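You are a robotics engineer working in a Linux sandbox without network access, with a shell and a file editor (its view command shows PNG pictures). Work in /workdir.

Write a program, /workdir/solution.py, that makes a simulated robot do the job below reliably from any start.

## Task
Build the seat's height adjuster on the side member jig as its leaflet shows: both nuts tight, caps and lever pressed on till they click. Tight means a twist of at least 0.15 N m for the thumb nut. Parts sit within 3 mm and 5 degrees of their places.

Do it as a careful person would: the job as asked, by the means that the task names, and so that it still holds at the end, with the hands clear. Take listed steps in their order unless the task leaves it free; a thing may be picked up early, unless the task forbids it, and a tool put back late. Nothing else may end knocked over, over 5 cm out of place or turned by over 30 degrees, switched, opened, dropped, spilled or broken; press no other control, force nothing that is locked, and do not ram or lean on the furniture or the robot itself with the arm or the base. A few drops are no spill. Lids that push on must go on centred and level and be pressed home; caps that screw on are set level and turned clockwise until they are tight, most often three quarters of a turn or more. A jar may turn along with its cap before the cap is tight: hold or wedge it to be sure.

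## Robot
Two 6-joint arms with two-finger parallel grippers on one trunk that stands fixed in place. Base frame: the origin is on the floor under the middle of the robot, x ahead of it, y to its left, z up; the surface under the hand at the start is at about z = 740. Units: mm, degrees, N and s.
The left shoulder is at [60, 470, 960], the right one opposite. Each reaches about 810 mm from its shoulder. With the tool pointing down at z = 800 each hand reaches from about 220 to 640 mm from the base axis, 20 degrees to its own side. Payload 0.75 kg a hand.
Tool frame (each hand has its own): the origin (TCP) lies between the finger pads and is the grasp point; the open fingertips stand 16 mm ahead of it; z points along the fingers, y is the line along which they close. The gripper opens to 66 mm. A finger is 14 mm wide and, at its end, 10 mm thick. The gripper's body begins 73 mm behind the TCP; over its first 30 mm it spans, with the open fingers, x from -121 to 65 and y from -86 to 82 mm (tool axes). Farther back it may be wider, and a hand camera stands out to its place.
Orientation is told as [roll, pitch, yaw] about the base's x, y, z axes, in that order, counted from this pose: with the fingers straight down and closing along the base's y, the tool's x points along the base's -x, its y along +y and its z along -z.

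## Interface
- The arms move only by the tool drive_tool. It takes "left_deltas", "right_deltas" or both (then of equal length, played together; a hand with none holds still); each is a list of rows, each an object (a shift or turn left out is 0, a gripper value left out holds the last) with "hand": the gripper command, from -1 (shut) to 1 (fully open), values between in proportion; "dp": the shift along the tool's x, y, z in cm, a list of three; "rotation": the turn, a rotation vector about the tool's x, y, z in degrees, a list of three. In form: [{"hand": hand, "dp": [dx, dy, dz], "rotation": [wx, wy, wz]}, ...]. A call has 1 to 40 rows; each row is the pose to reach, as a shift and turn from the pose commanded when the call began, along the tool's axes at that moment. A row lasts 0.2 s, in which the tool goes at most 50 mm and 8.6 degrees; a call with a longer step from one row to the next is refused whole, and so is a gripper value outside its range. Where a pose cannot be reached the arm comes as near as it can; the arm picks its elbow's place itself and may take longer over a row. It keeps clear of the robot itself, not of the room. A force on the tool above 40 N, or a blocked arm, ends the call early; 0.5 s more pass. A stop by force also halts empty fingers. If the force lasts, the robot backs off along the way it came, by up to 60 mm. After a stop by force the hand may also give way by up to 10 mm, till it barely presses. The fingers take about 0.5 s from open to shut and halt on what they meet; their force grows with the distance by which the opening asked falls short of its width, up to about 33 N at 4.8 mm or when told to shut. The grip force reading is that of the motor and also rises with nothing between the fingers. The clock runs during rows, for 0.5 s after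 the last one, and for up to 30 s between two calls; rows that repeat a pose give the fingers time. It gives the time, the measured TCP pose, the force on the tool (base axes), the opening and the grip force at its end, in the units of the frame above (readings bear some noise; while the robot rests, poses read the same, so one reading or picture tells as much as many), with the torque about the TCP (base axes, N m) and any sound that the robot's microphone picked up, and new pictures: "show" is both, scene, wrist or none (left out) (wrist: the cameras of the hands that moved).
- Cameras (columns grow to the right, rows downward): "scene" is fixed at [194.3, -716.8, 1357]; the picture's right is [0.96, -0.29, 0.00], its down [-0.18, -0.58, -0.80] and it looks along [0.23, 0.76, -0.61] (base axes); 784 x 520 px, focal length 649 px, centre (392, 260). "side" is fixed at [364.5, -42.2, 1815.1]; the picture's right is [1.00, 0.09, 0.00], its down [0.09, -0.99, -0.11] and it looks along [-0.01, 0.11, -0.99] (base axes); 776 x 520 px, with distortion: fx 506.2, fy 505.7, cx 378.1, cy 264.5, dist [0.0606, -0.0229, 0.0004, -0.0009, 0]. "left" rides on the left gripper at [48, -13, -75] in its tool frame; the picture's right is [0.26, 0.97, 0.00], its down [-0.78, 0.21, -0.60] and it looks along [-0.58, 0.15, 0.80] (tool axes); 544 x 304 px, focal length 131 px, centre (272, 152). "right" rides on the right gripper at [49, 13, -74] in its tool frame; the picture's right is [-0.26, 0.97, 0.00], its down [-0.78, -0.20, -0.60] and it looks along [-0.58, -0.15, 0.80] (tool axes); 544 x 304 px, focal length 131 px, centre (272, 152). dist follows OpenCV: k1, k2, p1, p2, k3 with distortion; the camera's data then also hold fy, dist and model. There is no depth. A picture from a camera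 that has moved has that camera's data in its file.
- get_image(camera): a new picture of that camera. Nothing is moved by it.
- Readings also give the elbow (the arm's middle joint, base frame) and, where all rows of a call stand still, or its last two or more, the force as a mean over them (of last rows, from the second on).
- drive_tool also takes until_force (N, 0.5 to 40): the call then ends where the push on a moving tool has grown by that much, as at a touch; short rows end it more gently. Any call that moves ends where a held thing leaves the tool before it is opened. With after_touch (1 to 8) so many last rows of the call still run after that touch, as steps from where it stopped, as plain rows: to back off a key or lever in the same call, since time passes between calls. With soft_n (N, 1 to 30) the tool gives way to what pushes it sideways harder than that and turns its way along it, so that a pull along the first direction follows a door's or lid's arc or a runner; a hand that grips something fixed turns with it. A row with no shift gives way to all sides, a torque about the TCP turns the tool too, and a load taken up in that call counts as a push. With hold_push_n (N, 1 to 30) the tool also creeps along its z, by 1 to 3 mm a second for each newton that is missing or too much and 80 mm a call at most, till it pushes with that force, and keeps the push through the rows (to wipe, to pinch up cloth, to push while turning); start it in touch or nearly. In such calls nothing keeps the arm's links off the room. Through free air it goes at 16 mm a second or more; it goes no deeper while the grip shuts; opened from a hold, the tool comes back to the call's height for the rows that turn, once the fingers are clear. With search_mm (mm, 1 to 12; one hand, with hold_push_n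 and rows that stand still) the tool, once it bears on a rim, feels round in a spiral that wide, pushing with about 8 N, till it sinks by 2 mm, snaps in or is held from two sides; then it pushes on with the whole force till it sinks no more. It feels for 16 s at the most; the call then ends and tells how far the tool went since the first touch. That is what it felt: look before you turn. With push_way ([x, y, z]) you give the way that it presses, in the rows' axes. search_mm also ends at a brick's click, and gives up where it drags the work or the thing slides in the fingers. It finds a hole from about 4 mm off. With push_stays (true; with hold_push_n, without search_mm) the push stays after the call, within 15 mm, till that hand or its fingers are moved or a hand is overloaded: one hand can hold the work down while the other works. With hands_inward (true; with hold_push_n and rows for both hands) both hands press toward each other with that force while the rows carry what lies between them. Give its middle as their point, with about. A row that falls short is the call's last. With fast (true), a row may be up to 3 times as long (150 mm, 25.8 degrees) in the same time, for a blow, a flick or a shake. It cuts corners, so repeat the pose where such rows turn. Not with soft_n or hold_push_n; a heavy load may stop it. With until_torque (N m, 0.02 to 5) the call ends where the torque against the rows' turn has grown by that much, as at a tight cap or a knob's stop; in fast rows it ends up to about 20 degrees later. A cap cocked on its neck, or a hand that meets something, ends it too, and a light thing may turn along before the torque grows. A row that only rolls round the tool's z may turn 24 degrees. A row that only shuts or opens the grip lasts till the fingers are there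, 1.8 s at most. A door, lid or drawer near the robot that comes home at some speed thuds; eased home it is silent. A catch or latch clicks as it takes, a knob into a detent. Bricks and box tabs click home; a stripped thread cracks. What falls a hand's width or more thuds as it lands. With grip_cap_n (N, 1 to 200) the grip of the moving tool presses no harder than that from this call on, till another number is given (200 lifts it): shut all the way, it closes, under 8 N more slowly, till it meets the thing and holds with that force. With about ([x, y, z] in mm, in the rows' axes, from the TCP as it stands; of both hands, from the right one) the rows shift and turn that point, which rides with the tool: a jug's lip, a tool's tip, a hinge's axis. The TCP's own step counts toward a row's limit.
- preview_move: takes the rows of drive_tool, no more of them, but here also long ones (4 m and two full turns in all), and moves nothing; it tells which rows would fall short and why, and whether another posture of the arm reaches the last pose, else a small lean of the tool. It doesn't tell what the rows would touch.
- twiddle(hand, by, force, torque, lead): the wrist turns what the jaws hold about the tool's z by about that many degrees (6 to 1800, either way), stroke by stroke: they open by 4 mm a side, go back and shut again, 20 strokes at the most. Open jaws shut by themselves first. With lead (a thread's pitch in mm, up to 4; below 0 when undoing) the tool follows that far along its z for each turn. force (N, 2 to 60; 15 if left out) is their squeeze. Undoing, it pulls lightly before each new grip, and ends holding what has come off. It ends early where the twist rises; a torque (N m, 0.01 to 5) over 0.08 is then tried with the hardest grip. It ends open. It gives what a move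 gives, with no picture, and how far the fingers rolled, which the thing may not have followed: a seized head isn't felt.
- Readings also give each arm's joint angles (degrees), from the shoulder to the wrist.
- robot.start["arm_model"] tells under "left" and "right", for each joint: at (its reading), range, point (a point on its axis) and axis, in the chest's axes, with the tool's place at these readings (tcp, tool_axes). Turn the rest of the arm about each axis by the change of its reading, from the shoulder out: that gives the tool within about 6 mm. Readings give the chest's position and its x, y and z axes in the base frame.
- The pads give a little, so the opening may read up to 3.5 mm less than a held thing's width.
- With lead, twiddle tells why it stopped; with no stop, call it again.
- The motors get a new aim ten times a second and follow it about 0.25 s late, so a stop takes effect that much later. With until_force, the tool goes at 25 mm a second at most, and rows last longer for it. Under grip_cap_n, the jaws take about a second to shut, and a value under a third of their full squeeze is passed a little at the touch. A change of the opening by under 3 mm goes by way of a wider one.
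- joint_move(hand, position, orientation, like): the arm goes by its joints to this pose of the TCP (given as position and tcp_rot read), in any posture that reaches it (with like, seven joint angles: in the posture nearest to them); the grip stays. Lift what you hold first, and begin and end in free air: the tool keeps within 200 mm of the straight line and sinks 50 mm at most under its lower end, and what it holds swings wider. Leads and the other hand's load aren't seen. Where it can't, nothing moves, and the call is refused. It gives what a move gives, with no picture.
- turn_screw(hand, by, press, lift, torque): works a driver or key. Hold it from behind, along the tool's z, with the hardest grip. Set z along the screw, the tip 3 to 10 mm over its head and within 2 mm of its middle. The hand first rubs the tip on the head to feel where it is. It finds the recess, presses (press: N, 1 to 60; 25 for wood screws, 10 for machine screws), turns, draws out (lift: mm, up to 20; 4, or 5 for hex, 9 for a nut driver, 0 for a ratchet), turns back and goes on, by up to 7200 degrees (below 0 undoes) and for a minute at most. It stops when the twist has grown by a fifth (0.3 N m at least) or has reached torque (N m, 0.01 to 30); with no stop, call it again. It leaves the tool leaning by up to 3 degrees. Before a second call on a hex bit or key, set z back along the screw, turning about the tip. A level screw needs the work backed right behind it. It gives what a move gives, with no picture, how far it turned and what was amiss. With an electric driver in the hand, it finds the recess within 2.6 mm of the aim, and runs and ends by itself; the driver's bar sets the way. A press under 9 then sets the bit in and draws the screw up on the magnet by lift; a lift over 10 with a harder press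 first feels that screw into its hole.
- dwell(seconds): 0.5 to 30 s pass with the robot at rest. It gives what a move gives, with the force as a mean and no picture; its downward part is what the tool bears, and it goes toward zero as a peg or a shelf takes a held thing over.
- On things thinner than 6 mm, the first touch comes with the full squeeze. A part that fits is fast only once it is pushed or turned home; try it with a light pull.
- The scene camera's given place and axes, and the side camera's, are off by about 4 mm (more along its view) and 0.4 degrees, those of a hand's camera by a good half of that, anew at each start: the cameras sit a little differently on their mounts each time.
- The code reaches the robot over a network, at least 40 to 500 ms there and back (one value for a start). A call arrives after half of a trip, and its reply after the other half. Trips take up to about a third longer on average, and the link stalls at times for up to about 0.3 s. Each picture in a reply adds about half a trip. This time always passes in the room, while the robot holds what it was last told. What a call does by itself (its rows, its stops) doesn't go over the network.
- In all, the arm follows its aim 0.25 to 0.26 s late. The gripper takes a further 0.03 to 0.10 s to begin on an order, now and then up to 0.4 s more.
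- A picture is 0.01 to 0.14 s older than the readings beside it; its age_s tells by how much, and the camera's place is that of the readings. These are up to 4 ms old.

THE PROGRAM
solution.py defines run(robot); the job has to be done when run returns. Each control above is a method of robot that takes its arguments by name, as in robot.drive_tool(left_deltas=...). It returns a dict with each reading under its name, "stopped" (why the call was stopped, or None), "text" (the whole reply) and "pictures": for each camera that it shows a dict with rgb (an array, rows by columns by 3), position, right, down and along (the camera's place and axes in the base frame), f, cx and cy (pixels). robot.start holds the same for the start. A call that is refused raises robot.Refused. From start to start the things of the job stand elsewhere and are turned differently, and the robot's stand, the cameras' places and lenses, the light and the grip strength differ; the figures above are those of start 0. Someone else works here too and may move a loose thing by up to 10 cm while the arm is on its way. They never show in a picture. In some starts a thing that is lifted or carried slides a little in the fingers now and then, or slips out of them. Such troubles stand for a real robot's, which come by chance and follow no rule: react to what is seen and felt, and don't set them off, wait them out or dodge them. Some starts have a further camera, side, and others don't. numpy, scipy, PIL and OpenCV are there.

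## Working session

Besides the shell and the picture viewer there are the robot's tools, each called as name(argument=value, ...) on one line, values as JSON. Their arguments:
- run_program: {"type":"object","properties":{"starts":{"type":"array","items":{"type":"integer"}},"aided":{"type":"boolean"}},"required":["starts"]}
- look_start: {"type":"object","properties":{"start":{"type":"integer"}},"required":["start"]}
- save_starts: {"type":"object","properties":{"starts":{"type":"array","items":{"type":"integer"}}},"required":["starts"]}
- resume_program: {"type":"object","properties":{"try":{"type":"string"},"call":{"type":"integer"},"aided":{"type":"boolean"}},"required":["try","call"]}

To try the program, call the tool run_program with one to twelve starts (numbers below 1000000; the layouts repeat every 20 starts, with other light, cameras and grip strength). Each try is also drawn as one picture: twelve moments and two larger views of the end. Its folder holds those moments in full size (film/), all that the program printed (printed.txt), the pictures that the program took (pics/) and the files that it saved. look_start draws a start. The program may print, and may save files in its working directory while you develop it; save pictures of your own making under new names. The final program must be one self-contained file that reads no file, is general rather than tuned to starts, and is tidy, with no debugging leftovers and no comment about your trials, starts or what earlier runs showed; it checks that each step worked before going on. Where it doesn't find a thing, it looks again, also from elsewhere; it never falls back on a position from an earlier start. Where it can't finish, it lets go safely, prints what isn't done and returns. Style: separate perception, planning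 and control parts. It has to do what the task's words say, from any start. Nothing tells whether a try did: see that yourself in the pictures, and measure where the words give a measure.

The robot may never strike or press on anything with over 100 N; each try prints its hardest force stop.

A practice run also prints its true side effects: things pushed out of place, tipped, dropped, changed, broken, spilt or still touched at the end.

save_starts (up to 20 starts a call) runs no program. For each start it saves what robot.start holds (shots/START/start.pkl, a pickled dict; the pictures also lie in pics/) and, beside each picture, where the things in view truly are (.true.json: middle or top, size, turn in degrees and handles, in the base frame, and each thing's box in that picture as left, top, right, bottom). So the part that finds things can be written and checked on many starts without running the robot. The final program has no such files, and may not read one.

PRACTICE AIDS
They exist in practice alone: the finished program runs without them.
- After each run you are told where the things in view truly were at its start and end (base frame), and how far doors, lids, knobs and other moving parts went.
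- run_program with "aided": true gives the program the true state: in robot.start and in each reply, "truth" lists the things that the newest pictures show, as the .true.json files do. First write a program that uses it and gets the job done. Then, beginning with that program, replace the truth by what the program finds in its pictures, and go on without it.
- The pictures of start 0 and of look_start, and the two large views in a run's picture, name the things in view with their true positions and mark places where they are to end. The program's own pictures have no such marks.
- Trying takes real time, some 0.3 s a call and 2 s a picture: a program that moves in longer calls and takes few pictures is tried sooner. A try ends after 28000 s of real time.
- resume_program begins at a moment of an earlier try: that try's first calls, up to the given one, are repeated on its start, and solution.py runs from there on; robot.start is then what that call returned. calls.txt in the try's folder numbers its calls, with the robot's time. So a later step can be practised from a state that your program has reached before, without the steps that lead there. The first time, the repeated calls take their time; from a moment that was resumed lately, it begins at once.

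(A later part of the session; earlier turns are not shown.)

```bash
cd /workdir && cat src/s0_common.py src/s1_shapes.py
```

```text
"""Builds the seat height adjuster on the side member jig, as its leaflet shows.

Perception  finds the jig and the parts in the hand cameras' pictures, and calibrates the
            arms against the jig.
Planning    chooses the hand, the grasp and the way for each part.
Control     moves the soft arms and works the grippers.
The job     takes the leaflet's steps in their order and checks each one.

Lengths are in mm and angles in radians. A pose is a 4 x 4 matrix; a twist is a shift followed
by a rotation vector.
"""
from dataclasses import dataclass, field
from functools import cached_property

import cv2
import numpy as np
from scipy.spatial.transform import Rotation

DEG = np.pi / 180
SIDES = ("left", "right")
TABLE_Z = 740.0
TOOL_DOWN = np.diag([-1.0, 1.0, -1.0])


class Trouble(Exception):
    """A step did not work as planned."""


# ======================================================================================
# Geometry
# ======================================================================================

def turn(vector):
    return cv2.Rodrigues(np.asarray(vector, float))[0]


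def pose(position=(0, 0, 0), axes=np.eye(3)):
    matrix = np.eye(4)
    matrix[:3, :3], matrix[:3, 3] = axes, position
    return matrix


def level_pose(x, y, z, yaw=0.0):
    return pose((x, y, z), turn((0, 0, yaw)))


def inverse(matrix):
    return pose(-matrix[:3, :3].T @ matrix[:3, 3], matrix[:3, :3].T)


def carry(matrix, points):
    return np.asarray(points, float) @ matrix[:3, :3].T + matrix[:3, 3]


def raised(matrix, height):
    return pose((0, 0, height)) @ matrix


def twisted(matrix, twist):
    """The pose after a twist along its own axes."""
    return matrix @ pose(twist[:3], turn(twist[3:]))


def twist_between(first, second):
    step = inverse(first) @ second
    return np.r_[step[:3, 3], Rotation.from_matrix(step[:3, :3]).as_rotvec()]


def adjoint(matrix):
    """Maps twists from the frame of a pose to the frame that the pose is given in."""
    axes = matrix[:3, :3]
    return np.block([[axes, np.cross(matrix[:3, 3], axes.T).T], [np.zeros((3, 3)), axes]])


def yaw_of(matrix):
    return np.arctan2(matrix[1, 0], matrix[0, 0])


def wrapped(angle):
    return (angle + np.pi) % (2 * np.pi) - np.pi


def unit(vectors):
    return vectors / (np.linalg.norm(vectors, axis=-1, keepdims=True) + 1e-12)


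def spread(shift, angle):
    """Covariance of a twist from its standard deviations in mm and degrees."""
    return np.diag(np.r_[np.ones(3) * shift, np.ones(3) * np.asarray(angle) * DEG] ** 2)


def read_pose(reply, side):
    axes = Rotation.from_euler("xyz", reply[side + "_tcp_rot"], degrees=True).as_matrix()
    return pose(reply[side + "_position"], axes @ TOOL_DOWN)


class Kinematics:
    """An arm with a ball wrist. Joints: waist, shoulder, elbow, forearm, pitch, roll."""

    def __init__(self, start, side):
        model = start["arm_model"][side]
        points = np.array(model["point"]) + np.round(start["chest position"])
        self.shoulder = points[1]
        self.upper_arm = np.linalg.norm(points[3] - points[1])
        self.forearm = np.linalg.norm(points[5] - points[3])
        self.hand = np.linalg.norm(np.subtract(model["tcp"], model["point"][5]))

    def frames(self, joints):
        """The tool's pose, and the twist that each joint gives, in the base frame."""
        axes, point, twists = np.eye(3), self.shoulder, []
        lengths = (0, self.upper_arm, self.forearm, 0, self.hand, 0)
        for angle, axis, length in zip(joints, (2, 1, 1, 2, 1, 2), lengths):
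            twists.append((point, axes[:, axis]))
            axes = axes @ turn(np.eye(3)[axis] * angle)
            point = point + length * axes[:, 2]
        points, directions = np.swapaxes(twists, 0, 1)
        return pose(point, axes), np.vstack([np.cross(points, directions).T, directions.T])

    def tool(self, joints):
        return self.frames(joints)[0]

    def wrist(self, tools):
        """From the shoulder to the wrist."""
        return tools[..., :3, 3] - self.hand * tools[..., :3, 2] - self.shoulder

    def joints(self, tools):
        """The elbow-up posture for poses; beyond its reach the arm is stretched toward them."""
        wrist = self.wrist(tools)
        x, y, z = np.moveaxis(wrist, -1, 0)
        a, b, span = self.upper_arm, self.forearm, np.linalg.norm(wrist, axis=-1)
        waist, slope = np.arctan2(y, x), np.arctan2(np.hypot(x, y), z)
        upper = slope - np.arccos(np.minimum(1, (a * a + span * span - b * b) / (2 * a * span)))
        lower = slope + np.arccos(np.minimum(1, (b * b + span * span - a * a) / (2 * b * span)))
        forward, left, up = np.moveaxis(tools[..., :3, :3], (-2, -1), (0, 1))
        outward = np.cos(waist) * forward + np.sin(waist) * left
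        aside = np.cos(waist) * left - np.sin(waist) * forward
        across = np.cos(lower) * outward - np.sin(lower) * up
        along = np.sin(lower) * outward + np.cos(lower) * up
        return np.stack([waist, upper, lower - upper, np.arctan2(aside[2], across[2]),
                         np.arccos(np.clip(along[2], -1, 1)), np.arctan2(along[1], -along[0])], -1)

    def leverage(self, joints):
        """The wrist's distance ahead of the shoulder and of the elbow, in half metres."""
        outer = self.forearm * np.sin(joints[1] + joints[2])
        return np.array([outer + self.upper_arm * np.sin(joints[1]), outer]) / 500


# ======================================================================================
# Perception: shapes of the jig, the parts and the fingers
# ======================================================================================

def disc(x, y, radius, first=0, last=360):
    angles = np.linspace(first, last, 48, endpoint=last - first < 360) * DEG
    return np.c_[x + radius * np.cos(angles), y + radius * np.sin(angles)]


def box(x0, x1, y0, y1):
    return np.array([(x0, y0), (x1, y0), (x1, y1), (x0, y1)], float)


def hull(*outlines):
    return cv2.convexHull(np.vstack(outlines).astype(np.float32))[:, 0].astype(float)


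def along_outline(outline, spacing):
    """Evenly spaced points on a closed outline, and its direction at each."""
    sides = np.roll(outline, -1, axis=0) - outline
    ends = np.r_[0, np.cumsum(np.linalg.norm(sides, axis=1))]
    count = max(8, int(ends[-1] / spacing))
    places = (np.arange(count) + 0.5) * ends[-1] / count
    index = np.searchsorted(ends, places) - 1
    directions = unit(sides[index])
    return outline[index] + directions * (places - ends[index])[:, None], directions


class Shape:
    """Flat-topped layers on a common foot: a height map, and points on the edges to look for.

    A layer is (outline, top, edges); a later one replaces the earlier ones where it lies.
    edges names the ends of its wall that show in a picture: "rim", "foot" or both.
    """
    CELL = 0.25

    def __init__(self, layers, spacing=2.0):
        outlines = np.vstack([layer[0] for layer in layers])
        self.corner = outlines.min(0) - 2
        size = np.ceil((outlines.max(0) + 2 - self.corner) / self.CELL).astype(int)
        self.heights = np.zeros(size[::-1], np.float32)
        for outline, top, _ in layers:
            cells = np.round((outline - self.corner) / self.CELL * 16).astype(np.int32)
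            cv2.fillPoly(self.heights, [cells], float(top), shift=4)
        self.core = cv2.erode(self.heights, np.ones((5, 5)))
        self.top = float(self.heights.max())
        points, directions = [], []
        for outline, _, edges in layers:
            places, ways = along_outline(np.asarray(outline, float), spacing)
            beside = [self.height_at(places + step * ways[:, ::-1] * (1, -1))
                      for step in (-0.4, 0.4)]
            low, high = np.sort(beside, axis=0)
            wall = high > low + 0.1
            for name, level in (("rim", high), ("foot", low)):
                if name in edges:
                    points.append(np.c_[places, level][wall])
                    directions.append(np.c_[ways, 0 * level][wall])
        self.points, self.directions = np.vstack(points), np.vstack(directions)
        self.outlines = [np.asarray(outline, float) for outline, top, _ in layers if top > 0]
        self.middle = (outlines.min(0) + outlines.max(0)) / 2
        self.radius = np.linalg.norm(outlines - self.middle, axis=1).max()

    def height_at(self, places, heights=None):
        cells = np.round((places[..., :2] - self.corner) / self.CELL).astype(int)
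        rows, columns = self.heights.shape
        heights = self.heights if heights is None else heights
        return heights[cells[..., 1].clip(0, rows - 1), cells[..., 0].clip(0, columns - 1)]

    def hides(self, points, eye):
        """Which points lie behind the shape as seen from the eye, all in the shape's frame."""
        levels = np.arange(0.5, self.top, 1.0)
        share = (levels - points[:, 2:]) / np.maximum(eye[2] - points[:, 2:], 1)
        places = points[:, None] + share[..., None] * (eye - points)[:, None]
        return ((self.height_at(places, self.core) > levels) & (share > 0)).any(1)


# The jig's frame: origin on the table under its middle, x away from the rail, y to the front pivot.
BASE_TOP = 10.0
MEMBER_TOP = BASE_TOP + 16
PIN_TOP = MEMBER_TOP + 20
STUD_TOP = MEMBER_TOP + 40
REAR_PIN, FRONT_PIN = (30, -85), (30, 115)
REAR_RAIL_PIN, FRONT_RAIL_PIN = (-65, -115), (-65, 85)
STUDS = ((66, -6), (-6, -6))
MEMBER_OUTLINE = np.array([
    (8.7, 145.9), (4.3, 60.5), (-23.7, 20.4), (-23.7, -41.3), (-2.2, -71.0), (-2.0, -129.7),
    (61.2, -129.6), (83.7, -60.4), (83.7, 30.8), (66.0, 70.4), (57.5, 146.1)])


def jig_shape():
    layers = [(box(-89.5, 89.5, -149.6, 149.6), BASE_TOP, "rim"),
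              (box(-79.8, -50.3, -145.1, 139.9), MEMBER_TOP - 0.4, "rim"),
              (MEMBER_OUTLINE, MEMBER_TOP - 0.2, "rim"),
              (disc(35.8, 61.9, 10.9), BASE_TOP, "rim"),
              (disc(45.9, -112.1, 5.9), BASE_TOP, "rim")]
    layers += [(disc(x, y, 4.7), BASE_TOP + 0.55, "rim") for x in (-32, 82) for y in (-140, 140)]
    layers += [(box(-69, -61, y - 2.5, y + 2.5), MEMBER_TOP - 0.2, "rim")
               for y in range(-85, 48, 11)]
    for pin in (REAR_RAIL_PIN, FRONT_RAIL_PIN):
        layers += [(disc(*pin, 11.7), MEMBER_TOP + 2, "rim"), (disc(*pin, 8), MEMBER_TOP + 9, "")]
    for pin in (REAR_PIN, FRONT_PIN, REAR_RAIL_PIN, FRONT_RAIL_PIN):
        layers += [(disc(*pin, 5), PIN_TOP - 2, ""), (disc(*pin, 3.3), PIN_TOP, "rim")]
    for stud in STUDS:
        layers += [(disc(*stud, 4), STUD_TOP - 1, ""), (disc(*stud, 2.9), STUD_TOP, "rim")]
    return Shape(layers, spacing=3.5)


JIG = jig_shape()
BOTH = "rim foot"


def link_shape(*extras):
    """A bar with an eye at either end; the origin lies midway."""
    layers = [(box(-49.8, 49.8, -10.9, 10.9), 6, BOTH), *extras]
    for radius, top, edges in ((15.85, 6, BOTH), (8.6, 0, "rim")):
        layers += [(disc(x, 0, radius), top, edges) for x in (-49.8, 49.8)]
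    return Shape(layers)


def ratchet_shape():
    layers = [(disc(0, 0, 26.5), 29, "rim")]
    layers += [(hull(disc(0, 0, 10.7), disc(x, 12, 10.7)), 29, "rim") for x in (-36, 36)]
    layers += [(disc(x, 12, 4.8), 0, "rim") for x in (-36, 36)]
    return Shape(layers + [(box(-4, 4, -6, 6), 40, ""), (box(-3.4, 3.4, -5.4, 5.4), 41, "rim")])


def lever_shape():
    handle = hull(*[disc(x, y, 9) for x in (74, 119) for y in (-4.7, 4.7)])
    return Shape([(box(0, 70, -9.5, 9.5), 10, BOTH), (handle, 9.5, BOTH),
                  (disc(0, 0, 18.8), 16, BOTH), (disc(0, 0, 13.3), 11, "rim"),
                  (box(-6.9, 6.9, -4.9, 4.9), 0, "rim")])


def round_shape(*steps):
    return Shape([(disc(0, 0, radius), top, edges) for radius, top, edges in steps], spacing=1.5)


def link_grips(*places):
    return tuple((x, height, yaw, 22) for x in places for height in (-1.5, 1) for yaw in (0, np.pi))


def yellow(plan):
    return (plan.blue < -0.1) & (plan.red > 0.03) & (plan.red < 0.6)


def grey(plan):
    return ~plan.table & (plan.blue > 0.05) & (plan.red < 0.35)


@dataclass(eq=False)
class Kind:
    """A kind of part. Its frame lies at its foot."""
    name: str
    count: int
    shape: Shape
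    colour: object          # picks its cells from a Plan
    grips: tuple            # (x, height of the fingertips, yaw of the hand, width)
    period: float = 0.0     # the turn after which it looks the same; 0 if it is round
    bulk: float = 7.0       # the height at which its outline shows best
    stored: float = 0.0     # how far above the table it is laid out
    balance: float = 0.0    # where along x its weight acts


BUSH = Kind("pivot bush", 2,
            round_shape((12, 2.3, "rim"), (8, 9, BOTH), (7, 10, ""), (5.25, 0, "rim")),
            lambda plan: (abs(plan.blue) < 0.08) & (plan.red > 0.08) & (plan.red < 0.35),
            ((0, 3.6, 0, 16),), bulk=3)
CAP = Kind("retaining cap", 4, round_shape((11.8, 12.5, BOTH), (10, 14, "rim")),
           lambda plan: (plan.red > 0.45) & (plan.blue > -0.35), ((0, 4.0, 0, 24),))
NUT = Kind("thumb nut", 2, round_shape((10.6, 16, BOTH), (4.1, 0, "rim")),
           lambda plan: yellow(plan) | (~plan.table & (plan.shade > 0.25) & (plan.blue < 0.05)),
           ((0, 5.0, 0, 21.5),), bulk=8)
HUB_CAP = Kind("hub cap", 1, round_shape((12.8, 12.3, BOTH), (11, 14, "rim")),
               lambda plan: grey(plan) & (plan.shade > -0.35), ((0, 6.5, 0, 26),))
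FRONT_LINK = Kind("front link", 1, link_shape(), lambda plan: grey(plan) & (plan.shade < -0.5),
                  link_grips(-12, 0, 12),
                  period=np.pi, bulk=4, stored=12)
TOOTHED_LINK = Kind(
    "toothed link", 1,
    link_shape((hull(disc(-49.8, 0, 15.6), disc(-49.8, 0, 49.5, -131, -84)), 6, BOTH),
               (np.vstack([(-49.8, 0), disc(-49.8, 0, 52, -131, -84)]), 6, "")),
    yellow, link_grips(-20, -10), period=2 * np.pi, bulk=4, stored=12, balance=-22)
RATCHET = Kind("ratchet unit", 1, ratchet_shape(), grey,
               tuple((0, 31, k * np.pi / 2, (12, 8)[k % 2]) for k in range(4))
               + tuple((0, 17, (yaw + half) * DEG, 53) for yaw in range(-30, 31, 15)
                       for half in (0, 180)),
               period=2 * np.pi, bulk=24)
LEVER = Kind("height lever", 1, lever_shape(), lambda plan: grey(plan) & (plan.shade < -0.15),
             tuple((x, 2.5, yaw, 19) for x in (38, 50) for yaw in (0, np.pi))
             + tuple((0, 5, yaw * DEG, 37.6) for yaw in (-30, 30, 150, 210)),
             period=2 * np.pi, balance=50)
KINDS = (BUSH, CAP, NUT, HUB_CAP, FRONT_LINK, TOOTHED_LINK, RATCHET, LEVER)

FINGERTIP_Z = 17.5
CAMERA_PLACE = {"left": (47.65, -12.6, -74.25), "right": (47.65, 12.6, -74.25)}


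class Fingers:
    """The fingers at one opening, in the tool's frame: their outline's edges, and their bulk."""

    def __init__(self, gap):
        face = gap / 2 + 0.16
        tip, heel = (7.78, face, FINGERTIP_Z), (-1.82, face, FINGERTIP_Z)
        back = (7.78, face + 2.33, FINGERTIP_Z)
        lines = ((tip, heel, 5, 0.8), (heel, (-18.09, face + 4.33, -30), 16, 0.8),
                 (back, (15.64, face + 17.81, -20), 12, 0.55))
        points = np.vstack([np.add(a, np.subtract(b, a) * np.linspace(1 / n, end, n)[:, None])
                            for a, b, n, end in lines])
        ways = np.vstack([np.tile(unit(np.subtract(b, a)), (n, 1)) for a, b, n, _ in lines])
        self.points = np.vstack([points, points * (1, -1, 1)])
        self.directions = np.vstack([ways, ways * (1, -1, 1)])
        blade = np.array([tip, heel, back, (-29, face + 7, -60), (20, face + 4, -40),
                          (20, face + 27, -42), (-29, face + 28, -60)])
        drum = np.array([(x, face + y, z) for y in (4, 42) for x, z in
                         ((28, -47), (23, -38), (5, -37), (-45, -70), (28, -66))])
        self.hulls = [hull * (1, sign, 1) for hull in (blade, drum) for sign in (1, -1)]
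```

```bash
cd /workdir && cat src/s2_vision.py src/s3_find.py
```

```text
# ======================================================================================
# Perception: pictures, and fitting shapes to them
# ======================================================================================

@dataclass
class Fit:
    """A shape's pose in a camera's frame, and what the picture's edges say of it."""
    pose: np.ndarray
    seen: int = 0
    agreement: float = 0.0
    information: np.ndarray = field(default_factory=lambda: np.zeros((6, 6)))
    pull: np.ndarray = field(default_factory=lambda: np.zeros(6))


class View:
    """A hand camera's picture, with the joints that were read beside it."""
    EDGE_NOISE = 0.6

    def __init__(self, picture, side, joints, gap):
        self.rgb, self.side, self.joints, self.gap = picture["rgb"], side, joints, gap
        self.focal = picture["f"]
        self.centre = np.array([picture["cx"], picture["cy"]]) - 0.5
        red, green, blue = np.moveaxis(self.rgb.astype(np.float32), 2, 0)
        self.channels = np.dstack([0.3 * red + 0.59 * green + 0.11 * blue,
                                   0.7 * (red - green), 0.5 * (blue - green)])
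        self.covered = np.zeros(self.rgb.shape[:2], np.uint8)
        self.camera = None

    @cached_property
    def colours(self):
        """Logarithms relative to the green table's: shade, and tints toward red and blue."""
        red, green, blue = np.moveaxis(np.log(self.rgb.astype(np.float32) + 4), 2, 0)
        colours = np.dstack([green, red - green, blue - green])
        samples = colours[::3, ::3][(self.covered[::3, ::3] == 0) & (green[::3, ::3] > 4)]
        greenness = -samples[:, 1] - samples[:, 2]
        table = (greenness > 0.18) & (greenness < 0.5) & (samples[:, 1] < 0.08)
        return colours - np.median(samples[table] if table.any() else samples, axis=0)

    def pixels(self, points):
        return self.focal * points[..., :2] / np.maximum(points[..., 2:], 3) + self.centre

    def cover_fingers(self, mount):
        for hull in Fingers(self.gap).hulls:
            corners = np.round(self.pixels(carry(inverse(mount), hull))).astype(np.int32)
            cv2.fillConvexPoly(self.covered, cv2.convexHull(corners), 1)
        self.covered = cv2.dilate(self.covered, np.ones((5, 5)))

    def shows(self, points):
        """Which points of the camera's frame lie in the picture and beside the fingers."""
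        size = np.array(self.covered.shape[::-1])
        places = np.round(self.pixels(points)).astype(int)
        inside = (points[..., 2] > 10) & ((places > 2) & (places < size - 3)).all(-1)
        places = places.clip(0, size - 1)
        return inside & (self.covered[places[..., 1], places[..., 0]] == 0)

    def nearest_edges(self, places, normals, reach):
        """The way along each normal to the likeliest edge, and whether there is one."""
        steps = np.arange(-reach - 1, reach + 1.01, 0.5)
        profile = 0
        for aside in (-1, 0, 1):
            line = (places + aside * normals[:, ::-1] * (-1, 1))[:, None]
            line = (line + normals[:, None] * steps[:, None]).astype(np.float32)
            profile = profile + cv2.remap(self.channels, line[..., 0], line[..., 1],
                                          cv2.INTER_CUBIC, borderMode=cv2.BORDER_REPLICATE) / 3
        slope = np.linalg.norm(profile[:, 2:] - profile[:, :-2], axis=2)
        before, here, after, steps = slope[:, :-2], slope[:, 1:-1], slope[:, 2:], steps[2:-2]
        score = np.minimum(here, 40) ** 0.7 * np.exp(-0.5 * (steps / (0.6 * reach)) ** 2)
        score *= (here >= after) & (here > before) & (here > 4)
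        best = (np.arange(len(places)), score.argmax(1))
        bend = np.minimum(before[best] - 2 * here[best] + after[best], -1e-6)
        return steps[best[1]] + 0.25 * (before[best] - after[best]) / bend, score[best] > 0

    def visible(self, shape, at, others=()):
        if isinstance(shape, Fingers):
            return np.ones(len(shape.points), bool)
        keep = self.shows(points := carry(at, shape.points))
        for other, other_at in [(shape, at), *others]:
            back = inverse(other_at)
            keep[keep] = ~other.hides(carry(back, points[keep]), back[:3, 3])
        return keep

    def fit(self, shape, expected, covariance, reaches=(4, 3, 2, 1.5), others=(), first=None):
        """Moves a shape from its expected pose onto the edges; others may hide it."""
        at, prior = expected if first is None else first, np.linalg.inv(covariance)
        for reach in reaches:
            keep = self.visible(shape, at, others)
            if keep.sum() < 8:
                return Fit(expected)
            points = shape.points[keep]
            places = self.pixels(carry(at, points))
            ways = unit(self.pixels(carry(at, points + 0.1 * shape.directions[keep])) - places)
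            normals = ways[:, ::-1] * (1, -1)
            distances, found = self.nearest_edges(places, normals, reach)
            goals = (places * normals).sum(1) + distances
            for softness in (0.6, 0.35, 0.25, 0.25):
                seen = carry(at, points)
                flat = seen[:, :2] / seen[:, 2:]
                misses = goals - ((self.focal * flat + self.centre) * normals).sum(1)
                slopes = np.c_[normals, -(flat * normals).sum(1)] * self.focal / seen[:, 2:]
                slopes = slopes @ at[:3, :3]
                slopes = np.c_[slopes, np.cross(points, slopes)]
                weights = found / (self.EDGE_NOISE * (1 + (misses / (softness * reach)) ** 2)) ** 2
                information = slopes.T @ (slopes * weights[:, None])
                pull = slopes.T @ (weights * misses)
                step = np.linalg.solve(information + prior,
                                       pull - prior @ twist_between(expected, at))
                at = twisted(at, step)
        agreement = (found & (abs(misses) < 0.7)).mean()
        return Fit(at, len(points), agreement, information, pull - information @ step)


class Calibration:
    """How the arms and their cameras truly stand, and where the jig is, from all views so far.

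    For each arm: six joint offsets, the sag of shoulder and elbow, and the twist of the camera
    on its mount. For the jig: x, y, z and yaw.
    """
    ARM_SPREAD = np.r_[np.full(6, 2 * DEG), 0.5 * DEG, 0.5 * DEG, [2.0] * 3, [0.25 * DEG] * 3]
    JIG_SPREAD = np.array([200, 200, 0.3, 10 * DEG])
    UNMODELLED = spread(0.25, 0.07)

    def __init__(self, start, kinematics):
        self.kinematics = kinematics
        self.usual = np.r_[np.zeros(28), 390, 0, TABLE_Z, 0]
        self.prior = np.diag(np.r_[self.ARM_SPREAD, self.ARM_SPREAD, self.JIG_SPREAD] ** -2.0)
        self.values, self.covariance = self.usual.copy(), np.linalg.inv(self.prior)
        self.sightings, self.mounts = [], {}
        for side in SIDES:
            picture = start["pictures"][side]
            axes = np.transpose([picture[name] for name in ("right", "down", "along")])
            axes = Rotation.from_matrix(read_pose(start, side)[:3, :3].T @ axes).as_matrix()
            self.mounts[side] = pose(CAMERA_PLACE[side], axes)

    @staticmethod
    def span(side):
        first = 14 * SIDES.index(side)
        return slice(first, first + 14)

    @property
    def jig(self):
        return level_pose(*self.values[-4:])

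    def mount(self, side):
        return twisted(self.mounts[side], self.values[self.span(side)][8:])

    def true_joints(self, side, joints):
        values = self.values[self.span(side)]
        sag = values[6:8] * self.kinematics[side].leverage(joints)
        return joints + values[:6] + np.r_[0, sag, 0, 0, 0]

    def tool(self, side, joints):
        """Where the tool truly is at these readings."""
        return self.kinematics[side].tool(self.true_joints(side, joints))

    def readings(self, side, tool):
        """The joint readings at which the tool truly has this pose."""
        wanted = joints = self.kinematics[side].joints(tool)
        for _ in range(3):
            joints = joints + wanted - self.true_joints(side, joints)
        return joints

    def predict(self, side, joints=None):
        """The jig's pose in the camera (without joints: the tool's), and its slopes."""
        mount, slopes = self.mount(side), np.zeros((6, len(self.values)))
        arm, at = slopes[:, self.span(side)], inverse(mount)
        if joints is not None:
            kinematics, jig = self.kinematics[side], self.jig
            tool, twists = kinematics.frames(self.true_joints(side, joints))
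            at = inverse(tool @ mount) @ jig
            arm[:, :6] = -adjoint(inverse(jig)) @ twists
            arm[:, 6:8] = arm[:, 1:3] * kinematics.leverage(joints)
            slopes[:3, -4:-1], slopes[5, -1] = jig[:3, :3].T, 1
        arm[:, 8:] = -adjoint(inverse(at))
        return at, slopes

    def wobble(self, side, at):
        """What the model misses in one view, as a covariance of the twist of a thing seen."""
        into = adjoint(inverse(self.mount(side) @ at))
        return into @ self.UNMODELLED @ into.T

    def expect(self, side, joints=None):
        at, slopes = self.predict(side, joints)
        return at, slopes @ self.covariance @ slopes.T + self.wobble(side, at)

    def add(self, side, joints, fit):
        blur = np.eye(6) + fit.information @ self.wobble(side, fit.pose)
        self.sightings.append((side, joints, fit.pose, np.linalg.solve(blur, fit.information),
                               np.linalg.solve(blur, fit.pull)))
        for _ in range(3 if len(self.sightings) < 16 else 1):
            information, pull = self.prior.copy(), self.prior @ (self.usual - self.values)
            for side, joints, seen, weight, own_pull in self.sightings:
                at, slopes = self.predict(side, joints)
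                miss = twist_between(at, seen)
                trust = 1 / (1 + miss @ weight @ miss / 40) if len(self.sightings) > 16 else 1
                information += trust * slopes.T @ weight @ slopes
                pull += trust * slopes.T @ (weight @ miss + own_pull)
            self.covariance = np.linalg.inv(information)
            self.values = self.values + self.covariance @ pull


# ======================================================================================
# Perception: finding things by colour
# ======================================================================================

class Plan:
    """A picture's colours as seen from straight above, true to scale at one height."""

    def __init__(self, view, height, area, cell):
        x0, x1, y0, y1 = area
        self.cell = cell
        x, y = np.meshgrid(np.arange(x0, x1, cell), np.arange(y0, y1, cell))
        self.places = np.dstack([x, y])
        points = np.dstack([x, y, 0 * x + height])
        rays = points - view.camera[:3, 3]
        self.slant = np.linalg.norm(rays[..., :2], axis=2) / -rays[..., 2]
        points = carry(inverse(view.camera), points)
        self.valid = view.shows(points)
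        pixels = view.pixels(points).astype(np.float32)
        colours = cv2.remap(view.colours, pixels[..., 0], pixels[..., 1], cv2.INTER_LINEAR)
        self.shade, self.red, self.blue = np.moveaxis(colours, 2, 0)
        self.table = np.hypot(self.red, self.blue) < 0.09

    def stamp(self, outlines, yaw, radius):
        """A square mask with the turned outlines filled in."""
        half = int(radius / self.cell)
        mask = np.zeros((2 * half + 1, 2 * half + 1), np.float32)
        for outline in outlines:
            cells = outline @ turn((0, 0, yaw))[:2, :2].T / self.cell + half
            cv2.fillPoly(mask, [np.round(cells * 16).astype(np.int32)], 1.0, shift=4)
        return mask

    def grown(self, mask, margin):
        size = 2 * round(margin / self.cell) + 1
        return cv2.dilate(mask, cv2.getStructuringElement(cv2.MORPH_ELLIPSE, (size, size)))

    def vote(self, evidence, stamp):
        """For each place of the stamp, the share of it that agrees less the share that does not."""
        signed = np.where(self.valid, 2 * evidence.astype(np.float32) - 1, 0).astype(np.float32)
        return cv2.filter2D(signed, -1, stamp / abs(stamp).sum(), borderType=cv2.BORDER_CONSTANT)


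def jig_guesses(view):
    """Likely poses of the jig: a grey plate on the green table, with a dark rail."""
    plan = Plan(view, TABLE_Z + BASE_TOP, (220, 580, -420, 420), 3.0)
    guesses = []
    for yaw in np.arange(-9, 10, 3) * DEG:
        plate = plan.stamp([box(-88, 88, -148, 148)], yaw, 210)
        border = plan.stamp([box(-104, 104, -168, 168)], yaw, 210) - plate
        rail = plan.stamp([box(-78, -54, -140, 140)], yaw, 210)
        score = (plan.vote(~plan.table, plate) + plan.vote(plan.table, border)
                 + 0.5 * plan.vote(plan.shade < -0.45, rail))
        best = np.unravel_index(score.argmax(), score.shape)
        guesses.append((score[best], level_pose(*plan.places[best], TABLE_Z, yaw)))
    return [guess for _, guess in sorted(guesses, key=lambda pair: -pair[0])]


def first_jig_fit(view, expected, covariance):
    """The best fit of the jig where the camera's place is only roughly known."""
    best = Fit(expected)
    for guess in jig_guesses(view)[:4]:
        for height in (0, -12, 12):
            first = inverse(view.camera) @ raised(guess, height)
            fit = view.fit(JIG, first, covariance, (12, 10, 8, 5, 3, 2, 1.5))
            if fit.agreement * fit.seen > best.agreement * best.seen:
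                best = fit
            if best.agreement > 0.88 and best.seen > 350:
                return best
    return best


def part_guesses(view, kind, foot, area):
    """Poses at which a patch of a part's colour has its outline, each with a score up to 1."""
    shape = kind.shape
    plan = Plan(view, foot + kind.bulk, area, 3.0 if kind.period else 2.0)
    evidence, outlines = kind.colour(plan), [each - shape.middle for each in shape.outlines]
    yaws, scores = np.arange(0, kind.period or 0.1, 10 * DEG), []
    for yaw in yaws:
        body = plan.stamp(outlines, yaw, shape.radius + 14)
        border = plan.grown(body, 10) - plan.grown(body, 3)
        scores.append(plan.vote(evidence, body / body.sum() - border / border.sum()))
    around = plan.stamp([disc(0, 0, 36)], 0, 38) - plan.stamp([disc(0, 0, 22)], 0, 38)
    bare = plan.vote(plan.table, around)
    plausible = bare > -0.45 if foot == TABLE_Z else bare < 0
    score, guesses = np.max(scores, axis=0) * (plausible & (plan.slant < 1.8)), []
    while score.max() > 0.45 and len(guesses) < kind.count + 2:
        best = np.unravel_index(score.argmax(), score.shape)
        yaw = yaws[np.argmax([each[best] for each in scores])]
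        at = level_pose(*plan.places[best], foot, yaw) @ level_pose(*-shape.middle, 0)
        guesses.append((score[best], at))
        score[np.linalg.norm(plan.places - plan.places[best], axis=2) < 20] = 0
    return guesses


@dataclass(eq=False)
class Part:
    """A part as last seen: its pose, the weight of the evidence, and the pose's covariance."""
    kind: Kind
    pose: np.ndarray
    weight: float = 1.0
    doubt: np.ndarray = field(default_factory=lambda: np.zeros((6, 6)))

    @property
    def middle(self):
        return carry(self.pose, np.r_[self.kind.shape.middle, 0])

    def loosen(self, shift, angle):
        """Allows for its having moved by so many mm and degrees."""
        turning = np.ones(3) * angle * (1, 1, 1 if self.kind.period else 0.001)
        self.doubt = self.doubt + spread(shift, turning)

    def overlaps(self, other):
        return np.linalg.norm(self.middle - other.middle) < 18 or any(
            b.kind.shape.height_at(carry(inverse(b.pose) @ a.pose, a.kind.shape.points)).mean() > 1
            for a, b in ((self, other), (other, self)))

    def fit(self, view, others, reaches=(4, 3, 2, 1.5)):
        """What a view makes of it: the edges' agreement, the share in sight, pose and doubt.

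        Its apparent size tells little of its distance, so that is allowed to err.
        """
        shape, into = self.kind.shape, inverse(view.camera)
        at, others = into @ self.pose, [(other, into @ place) for other, place in others]
        sight = np.r_[at[:3, 3] @ at[:3, :3], 0, 0, 0] * (0.003 + 0.12 / shape.radius)
        total = self.doubt + np.outer(sight, sight)
        fit = view.fit(shape, at, total, reaches, others)
        share = self.doubt @ np.linalg.inv(total)
        gained = total - np.linalg.inv(np.linalg.inv(total) + fit.information)
        return (fit.agreement, fit.seen / len(shape.points),
                twisted(self.pose, share @ twist_between(at, fit.pose)),
                self.doubt - share @ gained @ share.T)


def detect(view, kind, foot, area, others):
    """The parts of a kind that stand at one height."""
    found, eye = [], view.camera[:3, 3]
    for score, guess in part_guesses(view, kind, foot, area):
        part = Part(kind, guess)
        part.loosen((4, 4, 0.6), (0.1, 0.1, 5))
        agreement, in_sight, part.pose, _ = part.fit(view, others)
        part.weight = score * agreement ** 2 * min(1, 250 / np.linalg.norm(part.middle - eye))
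        if part.weight > 0.2 and in_sight > 0.35:
            found.append(part)
    return found


class Scene:
    """What lies where: the loose parts, the mounted ones, and where bare table was seen."""
    AREA, CELL = (200, 800, -720, 600), 2.0

    def __init__(self, calibration):
        self.calibration = calibration
        self.loose, self.mounted = [], []
        x0, x1, y0, y1 = self.AREA
        self.places = np.dstack(np.meshgrid(np.arange(x0, x1, self.CELL),
                                            np.arange(y0, y1, self.CELL)))
        self.table = np.zeros(self.places.shape[:2], bool)
        self.pad = self.table.copy()

    def things(self, without=None):
        return [(JIG, self.calibration.jig)] + [
            (part.kind.shape, part.pose) for part in self.loose + self.mounted if part is not without]

    def local(self, at):
        """The map's cells in the frame of a level pose."""
        return (self.places - at[:2, 3]) @ at[:2, :2]

    def track(self, part, view, reaches=(4, 3, 2, 1.5)):
        """Refines a part's pose; tells whether the view shows it there."""
        part.loosen(0.3, 0.1)
        agreement, in_sight, at, doubt = part.fit(view, self.things(part), reaches)
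        if agreement > 0.55 and in_sight > 0.15:
            part.pose, part.doubt = at, doubt
            return True
        return False

    def is_gone(self, part, view):
        ray = part.middle - view.camera[:3, 3]
        if np.linalg.norm(ray) > 340 or np.hypot(*ray[:2]) > -1.2 * ray[2]:
            return False
        trial = Part(part.kind, part.pose)
        trial.loosen((2.5, 2.5, 0.6), (0.1, 0.1, 2))
        agreement, in_sight, _, _ = trial.fit(view, self.things(part))
        return in_sight > 0.5 and agreement < 0.45

    def update(self, view):
        """Takes in all that a view shows of the table."""
        plan = Plan(view, TABLE_Z, self.AREA, self.CELL)
        table = (plan.valid & plan.table & (plan.slant < 2.2)).astype(np.uint8)
        self.table |= cv2.morphologyEx(table, cv2.MORPH_OPEN, np.ones((3, 3))) > 0
        self.loose = [part for part in self.loose if not self.is_gone(part, view)]
        x, y, _ = view.camera[:3, 3]
        area = (max(215, x - 330), min(720, x + 330), y - 330, y + 330)
        jig = [(JIG, self.calibration.jig)]
        for kind in KINDS:
            for height in {0, kind.stored}:
                for part in detect(view, kind, TABLE_Z + height, area, jig):
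                    if not JIG.height_at(carry(inverse(self.calibration.jig), part.middle)):
                        self.admit(part)

    def admit(self, new):
        """Keeps the best supported parts that can lie side by side."""
        rivals = [part for part in self.loose if part.overlaps(new)]
        if any(part.weight >= new.weight for part in rivals):
            return
        self.loose = [part for part in self.loose if part not in rivals] + [new]
        alike = [part for part in self.loose if part.kind is new.kind]
        if len(alike) + sum(part.kind is new.kind for part in self.mounted) > new.kind.count:
            self.loose.remove(min(alike, key=lambda part: part.weight))

    def vacate(self, part):
        """Notes what a part leaves behind when it is lifted: bare table, or its pad."""
        self.loose.remove(part)
        self.table, self.pad = self.ground([part])

    def ground(self, parts):
        """The cells of the table and of the links' pad, with those under these parts."""
        table, pad = self.table.copy(), self.pad.copy()
        for part in parts:
            local, height = self.local(part.pose), part.pose[2, 3] - TABLE_Z
            if height < 5:
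                under = (part.kind.shape.height_at(local) > 0).astype(np.uint8)
                table |= cv2.dilate(under, np.ones((7, 7))) > 0
            elif part.kind.stored and height < part.kind.stored + 5:
                pad |= (abs(local) < (105, 68)).all(2)
        return table, pad
```

```bash
cd /workdir && cat src/s4_plan.py src/s5_control.py
```

```text
# ======================================================================================
# Planning
# ======================================================================================

LONGEST_SPAN = 598.0
TRAVEL_Z = 832.0


def hand_pose(x, y, z, yaw=0.0, tilt=0.0):
    """The tool pointing down, turned by yaw, with its fingers tilted away from its camera."""
    return pose((x, y, z), turn((0, 0, yaw)) @ turn((0, -tilt, 0)) @ TOOL_DOWN)


def within_reach(kinematics, tool):
    """The pose, drawn toward the shoulder at its height as far as needed."""
    wrist = kinematics.wrist(tool)
    excess = np.hypot(*wrist[:2]) - np.sqrt((LONGEST_SPAN + 2) ** 2 - wrist[2] ** 2)
    return pose(np.r_[-max(0, excess) * unit(wrist[:2]), 0]) @ tool


def sweep(kinematics, start, goal, pace):
    """Joints from one posture to another; the wrist goes straight and a load stays level."""
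    first, last = kinematics.tool(start), kinematics.tool(goal)
    change = last[:3, :3] @ first[:3, :3].T
    rough = (goal - start) @ (1, 0, 0, 0, 0, -1)
    spin = rough + wrapped(np.arctan2(change[1, 0] - change[0, 1], change[0, 0] + change[1, 1]) - rough)
    rest = twist_between(level_pose(0, 0, 0, spin) @ first, last)[3:]
    turning = max(abs(goal - start)[3:].max(), abs(spin) + np.linalg.norm(rest))
    effort = max(np.linalg.norm(last[:3, 3] - first[:3, 3]) / pace, turning / (6 * DEG))
    count = int(1.5 + 1.2 * effort)
    path = []
    for time in np.arange(1, count) / count:
        share = time - 0.5 * np.sin(2 * np.pi * time) / (2 * np.pi)
        axes = turn((0, 0, share * spin)) @ first[:3, :3] @ turn(share * rest)
        wrist = (1 - share) * kinematics.wrist(first) + share * kinematics.wrist(last)
        path.append(kinematics.joints(
            pose(kinematics.shoulder + wrist + kinematics.hand * axes[:, 2], axes)))
    return path + [goal]


def strain(kinematics, tools):
    """How awkward poses are for an arm; infinite where it can't take them."""
    span = np.linalg.norm(kinematics.wrist(tools), axis=-1)
    _, _, elbow, forearm, pitch, roll = np.moveaxis(kinematics.joints(tools), -1, 0) / DEG
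    possible = ((span < LONGEST_SPAN) & (elbow < 145) & (abs(forearm) < 70)
                & (pitch > 28) & (pitch < 118) & (abs(roll) < 155))
    cost = (np.maximum(span - 560, 0) / 40) ** 2 + (forearm / 60) ** 2 + (roll / 200) ** 2
    return np.where(possible, cost, np.inf)


def hand_points(gap):
    """Points on the fingers at an opening, and on the gripper's body, in the tool's frame."""
    sections = ((FINGERTIP_Z, -2, 8, 3), (13, -5, 9, 7), (6, -7, 11, 10), (-5, -10, 13, 13),
                (-20, -15, 16, 18), (-38, -22, 28, 42))
    fingers = [(x, sign * (gap / 2 + y), z) for z, back, front, thickness in sections
               for x in np.linspace(back, front, 3) for y in (0, thickness / 2, thickness)
               for sign in (1, -1)]
    body = [(x, y, -70) for x in (-45, 10, 65) for y in np.linspace(-86, 86, 7)]
    body += [(x, y, -73) for x in (-121, -95, -70) for y in (-35, 0, 35)]
    return np.array(fingers), np.array(body)


class Terrain:
    """How high things stand above the table, for keeping the hand clear of them.

    What was never seen as table is taken to rise away from the robot as the leaflet does.
    """
    PAD_TOP, SLOPE, SLIVER = 4.5, 2.0, 10.0

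    def __init__(self, scene, without=None):
        self.scene = scene
        self.table, pad = scene.ground(scene.loose)
        self.heights = np.where(pad & ~self.table, self.PAD_TOP, 0).astype(np.float32)
        for shape, at in scene.things(without):
            own = shape.height_at(scene.local(at))
            self.heights = np.maximum(self.heights, (own + at[2, 3] - TABLE_Z) * (own > 0))
        known = self.table | (self.heights > 0)
        known = cv2.morphologyEx(known.astype(np.uint8), cv2.MORPH_CLOSE, np.ones((5, 5))) > 0
        columns = np.arange(known.shape[1])
        last_known = np.maximum.accumulate(np.where(known, columns, -1), axis=1)
        depth = (columns - last_known) * (last_known >= 0) * scene.CELL
        self.heights = np.maximum(self.heights, self.SLOPE * depth * (depth > self.SLIVER))
        self.grown = {margin: self.dilated(self.heights, margin) for margin in (2, 6, 16)}

    def dilated(self, heights, margin):
        size = 2 * round(margin / self.scene.CELL) + 1
        return cv2.dilate(heights.astype(np.float32),
                          cv2.getStructuringElement(cv2.MORPH_ELLIPSE, (size, size)))

    def at(self, grid, points):
        cells = np.round((points[..., :2] - self.scene.places[0, 0]) / self.scene.CELL).astype(int)
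        return grid[cells[..., 1].clip(0, grid.shape[0] - 1), cells[..., 0].clip(0, grid.shape[1] - 1)]

    def crowding(self, tools, gap):
        """A cost for coming near things with the hand; infinite where it would touch them."""
        cost = 0.0
        for points, margins in zip(hand_points(gap), ((2, 6), (6, 16))):
            places = points @ np.swapaxes(tools[..., :3, :3], -1, -2) + tools[..., None, :3, 3]
            for margin, price in zip(margins, (np.inf, 1.5)):
                room = places[..., 2] - TABLE_Z - self.at(self.grown[margin], places)
                cost = cost + np.where(room.min(-1) < 0, price, 0)
        return cost

    def resting_places(self, kind):
        """Poses between the arms at which a part can be put down: on the table or the member."""
        shape = kind.shape
        grid = np.mgrid[-140:140:4, -140:140:4].reshape(2, -1).T
        footprint = np.c_[grid, 0 * grid[:, 0]][shape.height_at(grid) > 0]
        spots = np.mgrid[250:560:15, -270:271:15].reshape(2, -1).T
        edge = self.dilated(~self.table & (self.heights == 0), 12) > 0
        places = []
        for yaw in np.arange(0, kind.period or 0.1, 15 * DEG):
            at = level_pose(0, 0, 0, yaw) @ level_pose(*-shape.middle, 0)
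            under = carry(at, footprint)[:, :2] + spots[:, None]
            free = (self.at(self.grown[16], under) == 0).all(1) & ~self.at(edge, under).any(1)
            places += [level_pose(*spot, TABLE_Z) @ at for spot in spots[free]]
            if kind.period and kind.bulk < 10:
                borne = (abs(self.at(self.heights, under) - MEMBER_TOP) < 0.5).mean(1) > 0.8
                borne &= self.at(self.grown[6], under).max(1) < MEMBER_TOP + 0.5
                places += [level_pose(*spot, TABLE_Z + MEMBER_TOP) @ at for spot in spots[borne]]
        return np.array(places).reshape(-1, 4, 4)


@dataclass
class Leg:
    """One pick and place. The hand's pose is given in the part's frame at either end."""
    cost: float
    side: str = ""
    width: float = 0.0
    picking: np.ndarray = None
    placing: np.ndarray = None
    spin: np.ndarray = None     # how the part is turned on its target
    rest: np.ndarray = None     # where it is put down for another grasp, if it must be


class Planner:
    """Chooses how to take one part to its seat, by way of a resting place if need be."""
    TILTS = np.array([0, 6, 12, 18, 24, 30, 35, 40, 44, -8, -16, -24]) * DEG
    PICK_PLAY, PLACE_PLAY, REGRASP = 15.0, 8.0, 4.0

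    def __init__(self, kinematics, scene, part):
        self.kinematics, self.part, self.terrain = kinematics, part, Terrain(scene, part)
        kind = part.kind
        grasps = [(self.hand(x, height, yaw, tilt), width,
                   (tilt / (16 * DEG)) ** 2 + 0.1 * height + 0.03 * abs(x - kind.balance))
                  for x, height, yaw, width in kind.grips for tilt in self.TILTS]
        self.hands, self.widths, self.prices = map(np.array, zip(*grasps))
        self.spins = np.array([level_pose(0, 0, 0, yaw) for yaw in
                               np.arange(0, 2 * np.pi - 0.01, kind.period or 15 * DEG)])
        self.ways, self.way_prices = self.spins, np.zeros(len(self.spins))
        if kind.period:
            rolls = np.array([0, 4, -4, 8, -8, 12, -12] if part.pose[2, 3] > TABLE_Z + 5 else [0])
            self.ways = np.array([pose(axes=turn((roll * DEG, 0, 0))) for roll in rolls])
            self.way_prices = abs(rolls) * 0.5

    @staticmethod
    def hand(x, height, yaw, tilt):
        """The hand that pinches at x with the lower corner of its fingertips at that height."""
        pinch = 1.0 + 3.0 * max(tilt, 0) / (30 * DEG)
        dip = max((7.8 - pinch) * np.sin(tilt), (-1.8 - pinch) * np.sin(tilt))
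        return hand_pose(x, 0, height + dip, yaw, tilt) @ pose((-pinch, 0, -FINGERTIP_Z))

    def costs(self, side, at, ways, rise, play=None):
        """The cost of each grasp, taken each way round, at poses of the part.

        With the fingers' play given, nearness to other things is counted too.
        """
        tools = at[..., None, None, :, :] @ ways[:, None] @ self.hands
        arm = self.kinematics[side]
        cost = np.maximum(strain(arm, tools), strain(arm, raised(tools, rise))) + self.prices / 2
        if play is not None:
            for width in set(self.widths):
                chosen = np.isfinite(cost) & (self.widths == width)
                cost[chosen] += self.terrain.crowding(tools[chosen], min(width + play, 66))
        return cost

    def leg(self, start, ways, way_prices, goal, rise):
        legs = []
        for side in SIDES:
            picks = self.costs(side, start, ways, 15, self.PICK_PLAY) + way_prices[:, None]
            places = self.costs(side, goal, self.spins, rise, self.PLACE_PLAY)
            totals = picks.min(0) + places.min(0)
            best = totals.argmin()
            hand = self.hands[best]
            legs.append(Leg(totals[best], side, self.widths[best],
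                            ways[picks[:, best].argmin()] @ hand, hand,
                            self.spins[places[:, best].argmin()]))
        return min(legs, key=lambda leg: leg.cost)

    def first_leg(self, goal, rise):
        """The next leg toward a goal that is entered from `rise` above it."""
        best = self.leg(self.part.pose, self.ways, self.way_prices, goal, rise)
        if best.cost > self.REGRASP + 1:
            best = min(best, self.by_resting_place(goal, rise, best.cost), key=lambda leg: leg.cost)
        if not np.isfinite(best.cost):
            raise Trouble(f"no grasp takes the {self.part.kind.name} to its place")
        return best

    def by_resting_place(self, goal, rise, limit):
        rests = self.terrain.resting_places(self.part.kind)
        there, onward = np.full((2, len(rests)), np.inf)
        for side in SIDES:
            picks = self.costs(side, self.part.pose, self.ways, 15, self.PICK_PLAY)
            picks = (picks + self.way_prices[:, None]).min(0)
            places = self.costs(side, goal, self.spins, rise, self.PLACE_PLAY).min(0)
            for first in range(0, len(rests), 500):
                batch = slice(first, first + 500)
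                between = self.costs(side, rests[batch], self.spins, 15).min(1)
                there[batch] = np.minimum(there[batch], (picks + between).min(1))
                onward[batch] = np.minimum(onward[batch], (places + between).min(1))
        best, bounds = Leg(np.inf), there + onward + self.REGRASP
        for index in np.argsort(bounds)[:150]:
            if bounds[index] >= min(limit, best.cost):
                break
            leg = self.leg(self.part.pose, self.ways, self.way_prices, rests[index], 15)
            after = self.leg(rests[index], self.spins, np.zeros(len(self.spins)), goal, rise)
            leg.cost, leg.rest = leg.cost + after.cost + self.REGRASP, rests[index]
            best = min(best, leg, key=lambda leg: leg.cost)
        return best


# ======================================================================================
# Control
# ======================================================================================

class Rig:
    """The robot, its latest readings and what is known of its errors."""

    def __init__(self, robot):
        self.robot, self.reply = robot, robot.start
        kinematics = {side: Kinematics(robot.start, side) for side in SIDES}
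        self.calibration = Calibration(robot.start, kinematics)
        self.arms = {side: Arm(self, side, kinematics[side]) for side in SIDES}

    def call(self, control, **arguments):
        self.reply = getattr(self.robot, control)(**arguments)
        return self.reply

    def use(self, side):
        """Gives one arm the room over the table."""
        for arm in self.arms.values():
            if arm.side != side and not arm.parked:
                arm.park()
        self.arms[side].parked = False
        return self.arms[side]


class Arm:
    """Moves one soft arm.

    Friction lets a joint rest anywhere in a band round its aim, so an aim lies ahead of its
    goal by half that band. `command` is the pose last commanded, or None where the robot has
    changed it.
    """
    ROW_SHIFT, ROW_TURN, MOST_ROWS = 45.0, 8.0 * DEG, 40

    def __init__(self, rig, side, kinematics):
        self.rig, self.side, self.kinematics = rig, side, kinematics
        self.calibration = rig.calibration
        self.sign = 1 if side == "left" else -1
        self.command, self.parked = None, False

    # ---- readings

    @property
    def joints(self):
        return self.kinematics.joints(read_pose(self.rig.reply, self.side))

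    @property
    def tool(self):
        return self.calibration.tool(self.side, self.joints)

    @property
    def gap(self):
        return self.rig.reply[self.side + "_finger_gap"]

    @property
    def force(self):
        return np.array(self.rig.reply[self.side + "_wrist_force"])

    def look(self):
        picture = self.rig.robot.get_image(camera=self.side)["pictures"][self.side]
        view = View(picture, self.side, self.joints, self.gap)
        mount = self.calibration.mount(self.side)
        view.cover_fingers(mount)
        view.camera = self.tool @ mount
        return view

    # ---- friction

    def aim(self, joints, lean):
        """The aim under which the arm rests at these joints, leaning from -1 to 1 in each band."""
        load = self.kinematics.leverage(joints)[0]
        droop = np.array([0, 0.2 - 1.65 * load, -0.35, 0, 0, 0])
        band = np.array([0.16, 0.45 + 0.75 * load, 0.4, 0.12, 0.16, 0.19])
        return joints + (droop + lean * band) * DEG

    @property
    def lean(self):
        if self.command is None:
            return np.zeros(6)
        middle = self.aim(self.joints, 0)
        return (self.kinematics.joints(self.command) - middle) / (self.aim(self.joints, 1) - middle)

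    # ---- commands

    @staticmethod
    def row(twist=np.zeros(6), gap=None):
        row = {"dp": (twist[:3] / 10).tolist(), "rotation": (twist[3:] / DEG).tolist()}
        if gap is not None:
            row["hand"] = float(np.clip(gap / 33 - 1, -1, 1))
        return row

    def drive(self, rows, **options):
        reply = self.rig.call("drive_tool", **{self.side + "_deltas": rows}, **options)
        if reply["stopped"] or "hold_push_n" in options:
            self.command = None
        return reply

    def send(self, aims, gap=None):
        """Plays a list of joint aims; tells why it was stopped, if it was."""
        known = self.command is not None
        before = self.command if known else self.kinematics.tool(self.aim(self.joints, 0))
        poses, last = [], before
        for aim in aims:
            step = twist_between(last, self.kinematics.tool(aim))
            count = int(1 + max(np.linalg.norm(step[:3]) / self.ROW_SHIFT,
                                np.linalg.norm(step[3:]) / self.ROW_TURN))
            poses += [twisted(last, step * (k + 1) / count) for k in range(count)]
            last = poses[-1]
        for first in range(0, len(poses), self.MOST_ROWS):
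            batch = poses[first:first + self.MOST_ROWS]
            stopped = self.drive([self.row(twist_between(before, at), gap) for at in batch])["stopped"]
            if stopped:
                return stopped
            before = batch[-1]
        self.command = last if known else None
        return None

    def set_command(self, aim):
        """Commands a pose outright, so that the command is known again. For free air."""
        tool = self.kinematics.tool(aim)
        angles = Rotation.from_matrix(tool[:3, :3] @ TOOL_DOWN).as_euler("xyz", degrees=True)
        reply = self.rig.call("joint_move", hand=self.side, position=tool[:3, 3].tolist(),
                              orientation=angles.tolist(),
                              like=list(self.rig.reply[self.side + "_joint angles"]))
        self.command = None if reply["stopped"] else tool

    def aims_along(self, path):
        aims, lean, last = [], self.lean.clip(-1, 1), self.joints
        for joints in path:
            lean = np.clip(lean + (joints - last) / (0.1 * DEG), -1, 1)
            aims.append(self.aim(joints, lean))
            last = joints
        return aims + aims[-1:]

    def move(self, *tools, gap=None, pace=36.0):
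        """Goes through these true poses in free air, easing in and out of each."""
        path = [self.joints]
        for tool in tools:
            path += sweep(self.kinematics, path[-1], self.calibration.readings(self.side, tool), pace)
        aims = self.aims_along(path[1:])
        stopped = self.send(aims, gap)
        if stopped:
            raise Trouble(f"the {self.side} arm was stopped: {stopped}")
        if self.command is None:
            self.set_command(aims[-1])

    def aloft(self, tool, depth=0.0):
        """The pose at travelling height, with a load that hangs so far below the fingertips."""
        tips = carry(tool, (3, 0, FINGERTIP_Z))[2]
        return within_reach(self.kinematics, raised(tool, max(0, TRAVEL_Z + depth - tips)))

    def park(self):
        self.move(self.aloft(self.tool), hand_pose(350, 480 * self.sign, 950))
        self.parked = True

    def step_toward(self, point, goal):
        """The step of waist, shoulder and elbow that takes a point of the tool to a goal.

        Also gives how far each of them moves the point, were it alone.
        """
        step = np.zeros(6)
        for _ in range(3):
            true = self.calibration.true_joints(self.side, self.joints + step)
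            tool, twists = self.kinematics.frames(true)
            place = carry(tool, point)
            slopes = (twists[:3] + np.cross(twists[3:].T, place).T)[:, :3]
            step[:3] += np.linalg.solve(slopes, goal - place)
        return step, slopes * step[:3]

    def nudge(self, step):
        """A small joint step that rather falls short than overshoots."""
        way, lean = np.sign(step), self.lean
        lean = np.where(way == 0, lean, way * np.clip(way * lean, LO, HI))
        lean[3:] = WRIST * lean[3:]
        self.send([self.aim(self.joints + step, lean)] * 2)

    def line_up(self, point, goal, tolerance):
        """From a little above a goal, sets waist and elbow so that the shoulder alone reaches it."""
        for attempt in range(TRIES):
            step, moves = self.step_toward(point, goal)
            outward = unit((goal - self.kinematics.shoulder) * (1, 1, 0))
            slope = moves[:, 1] @ outward / moves[2, 1]
            misses = np.array([np.linalg.norm(moves[:, 0]),
                               abs(moves[:, 2] @ outward - slope * moves[2, 2])])
            if np.hypot(*misses) < tolerance:
                break
            step[[0, 2]] *= misses > 0.5 * tolerance
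            fall = -moves[2, 1]
            step[1] *= (fall - 5) / fall if fall > 7 or fall < 0.5 else 0
            self.nudge(step)
        return attempt

    def sink(self, point, height):
        """Lowers a point of the tool to a height by the shoulder alone."""
        tool, twists = self.kinematics.frames(self.calibration.true_joints(self.side, self.joints))
        place = carry(tool, point)
        slope = (twists[:3, 1] + np.cross(twists[3:, 1], place))[2]
        return np.array([0, (height - place[2]) / slope, 0, 0, 0, 0])

    def push(self, force, rows=3, **options):
        """Presses straight down for a while."""
        way = (self.tool[2, :3] * -1).tolist()
        return self.drive([self.row()] * rows, hold_push_n=force, push_way=way, **options)

    def grip(self, gap, **options):
        self.drive([self.row(gap=gap)], **options)
```

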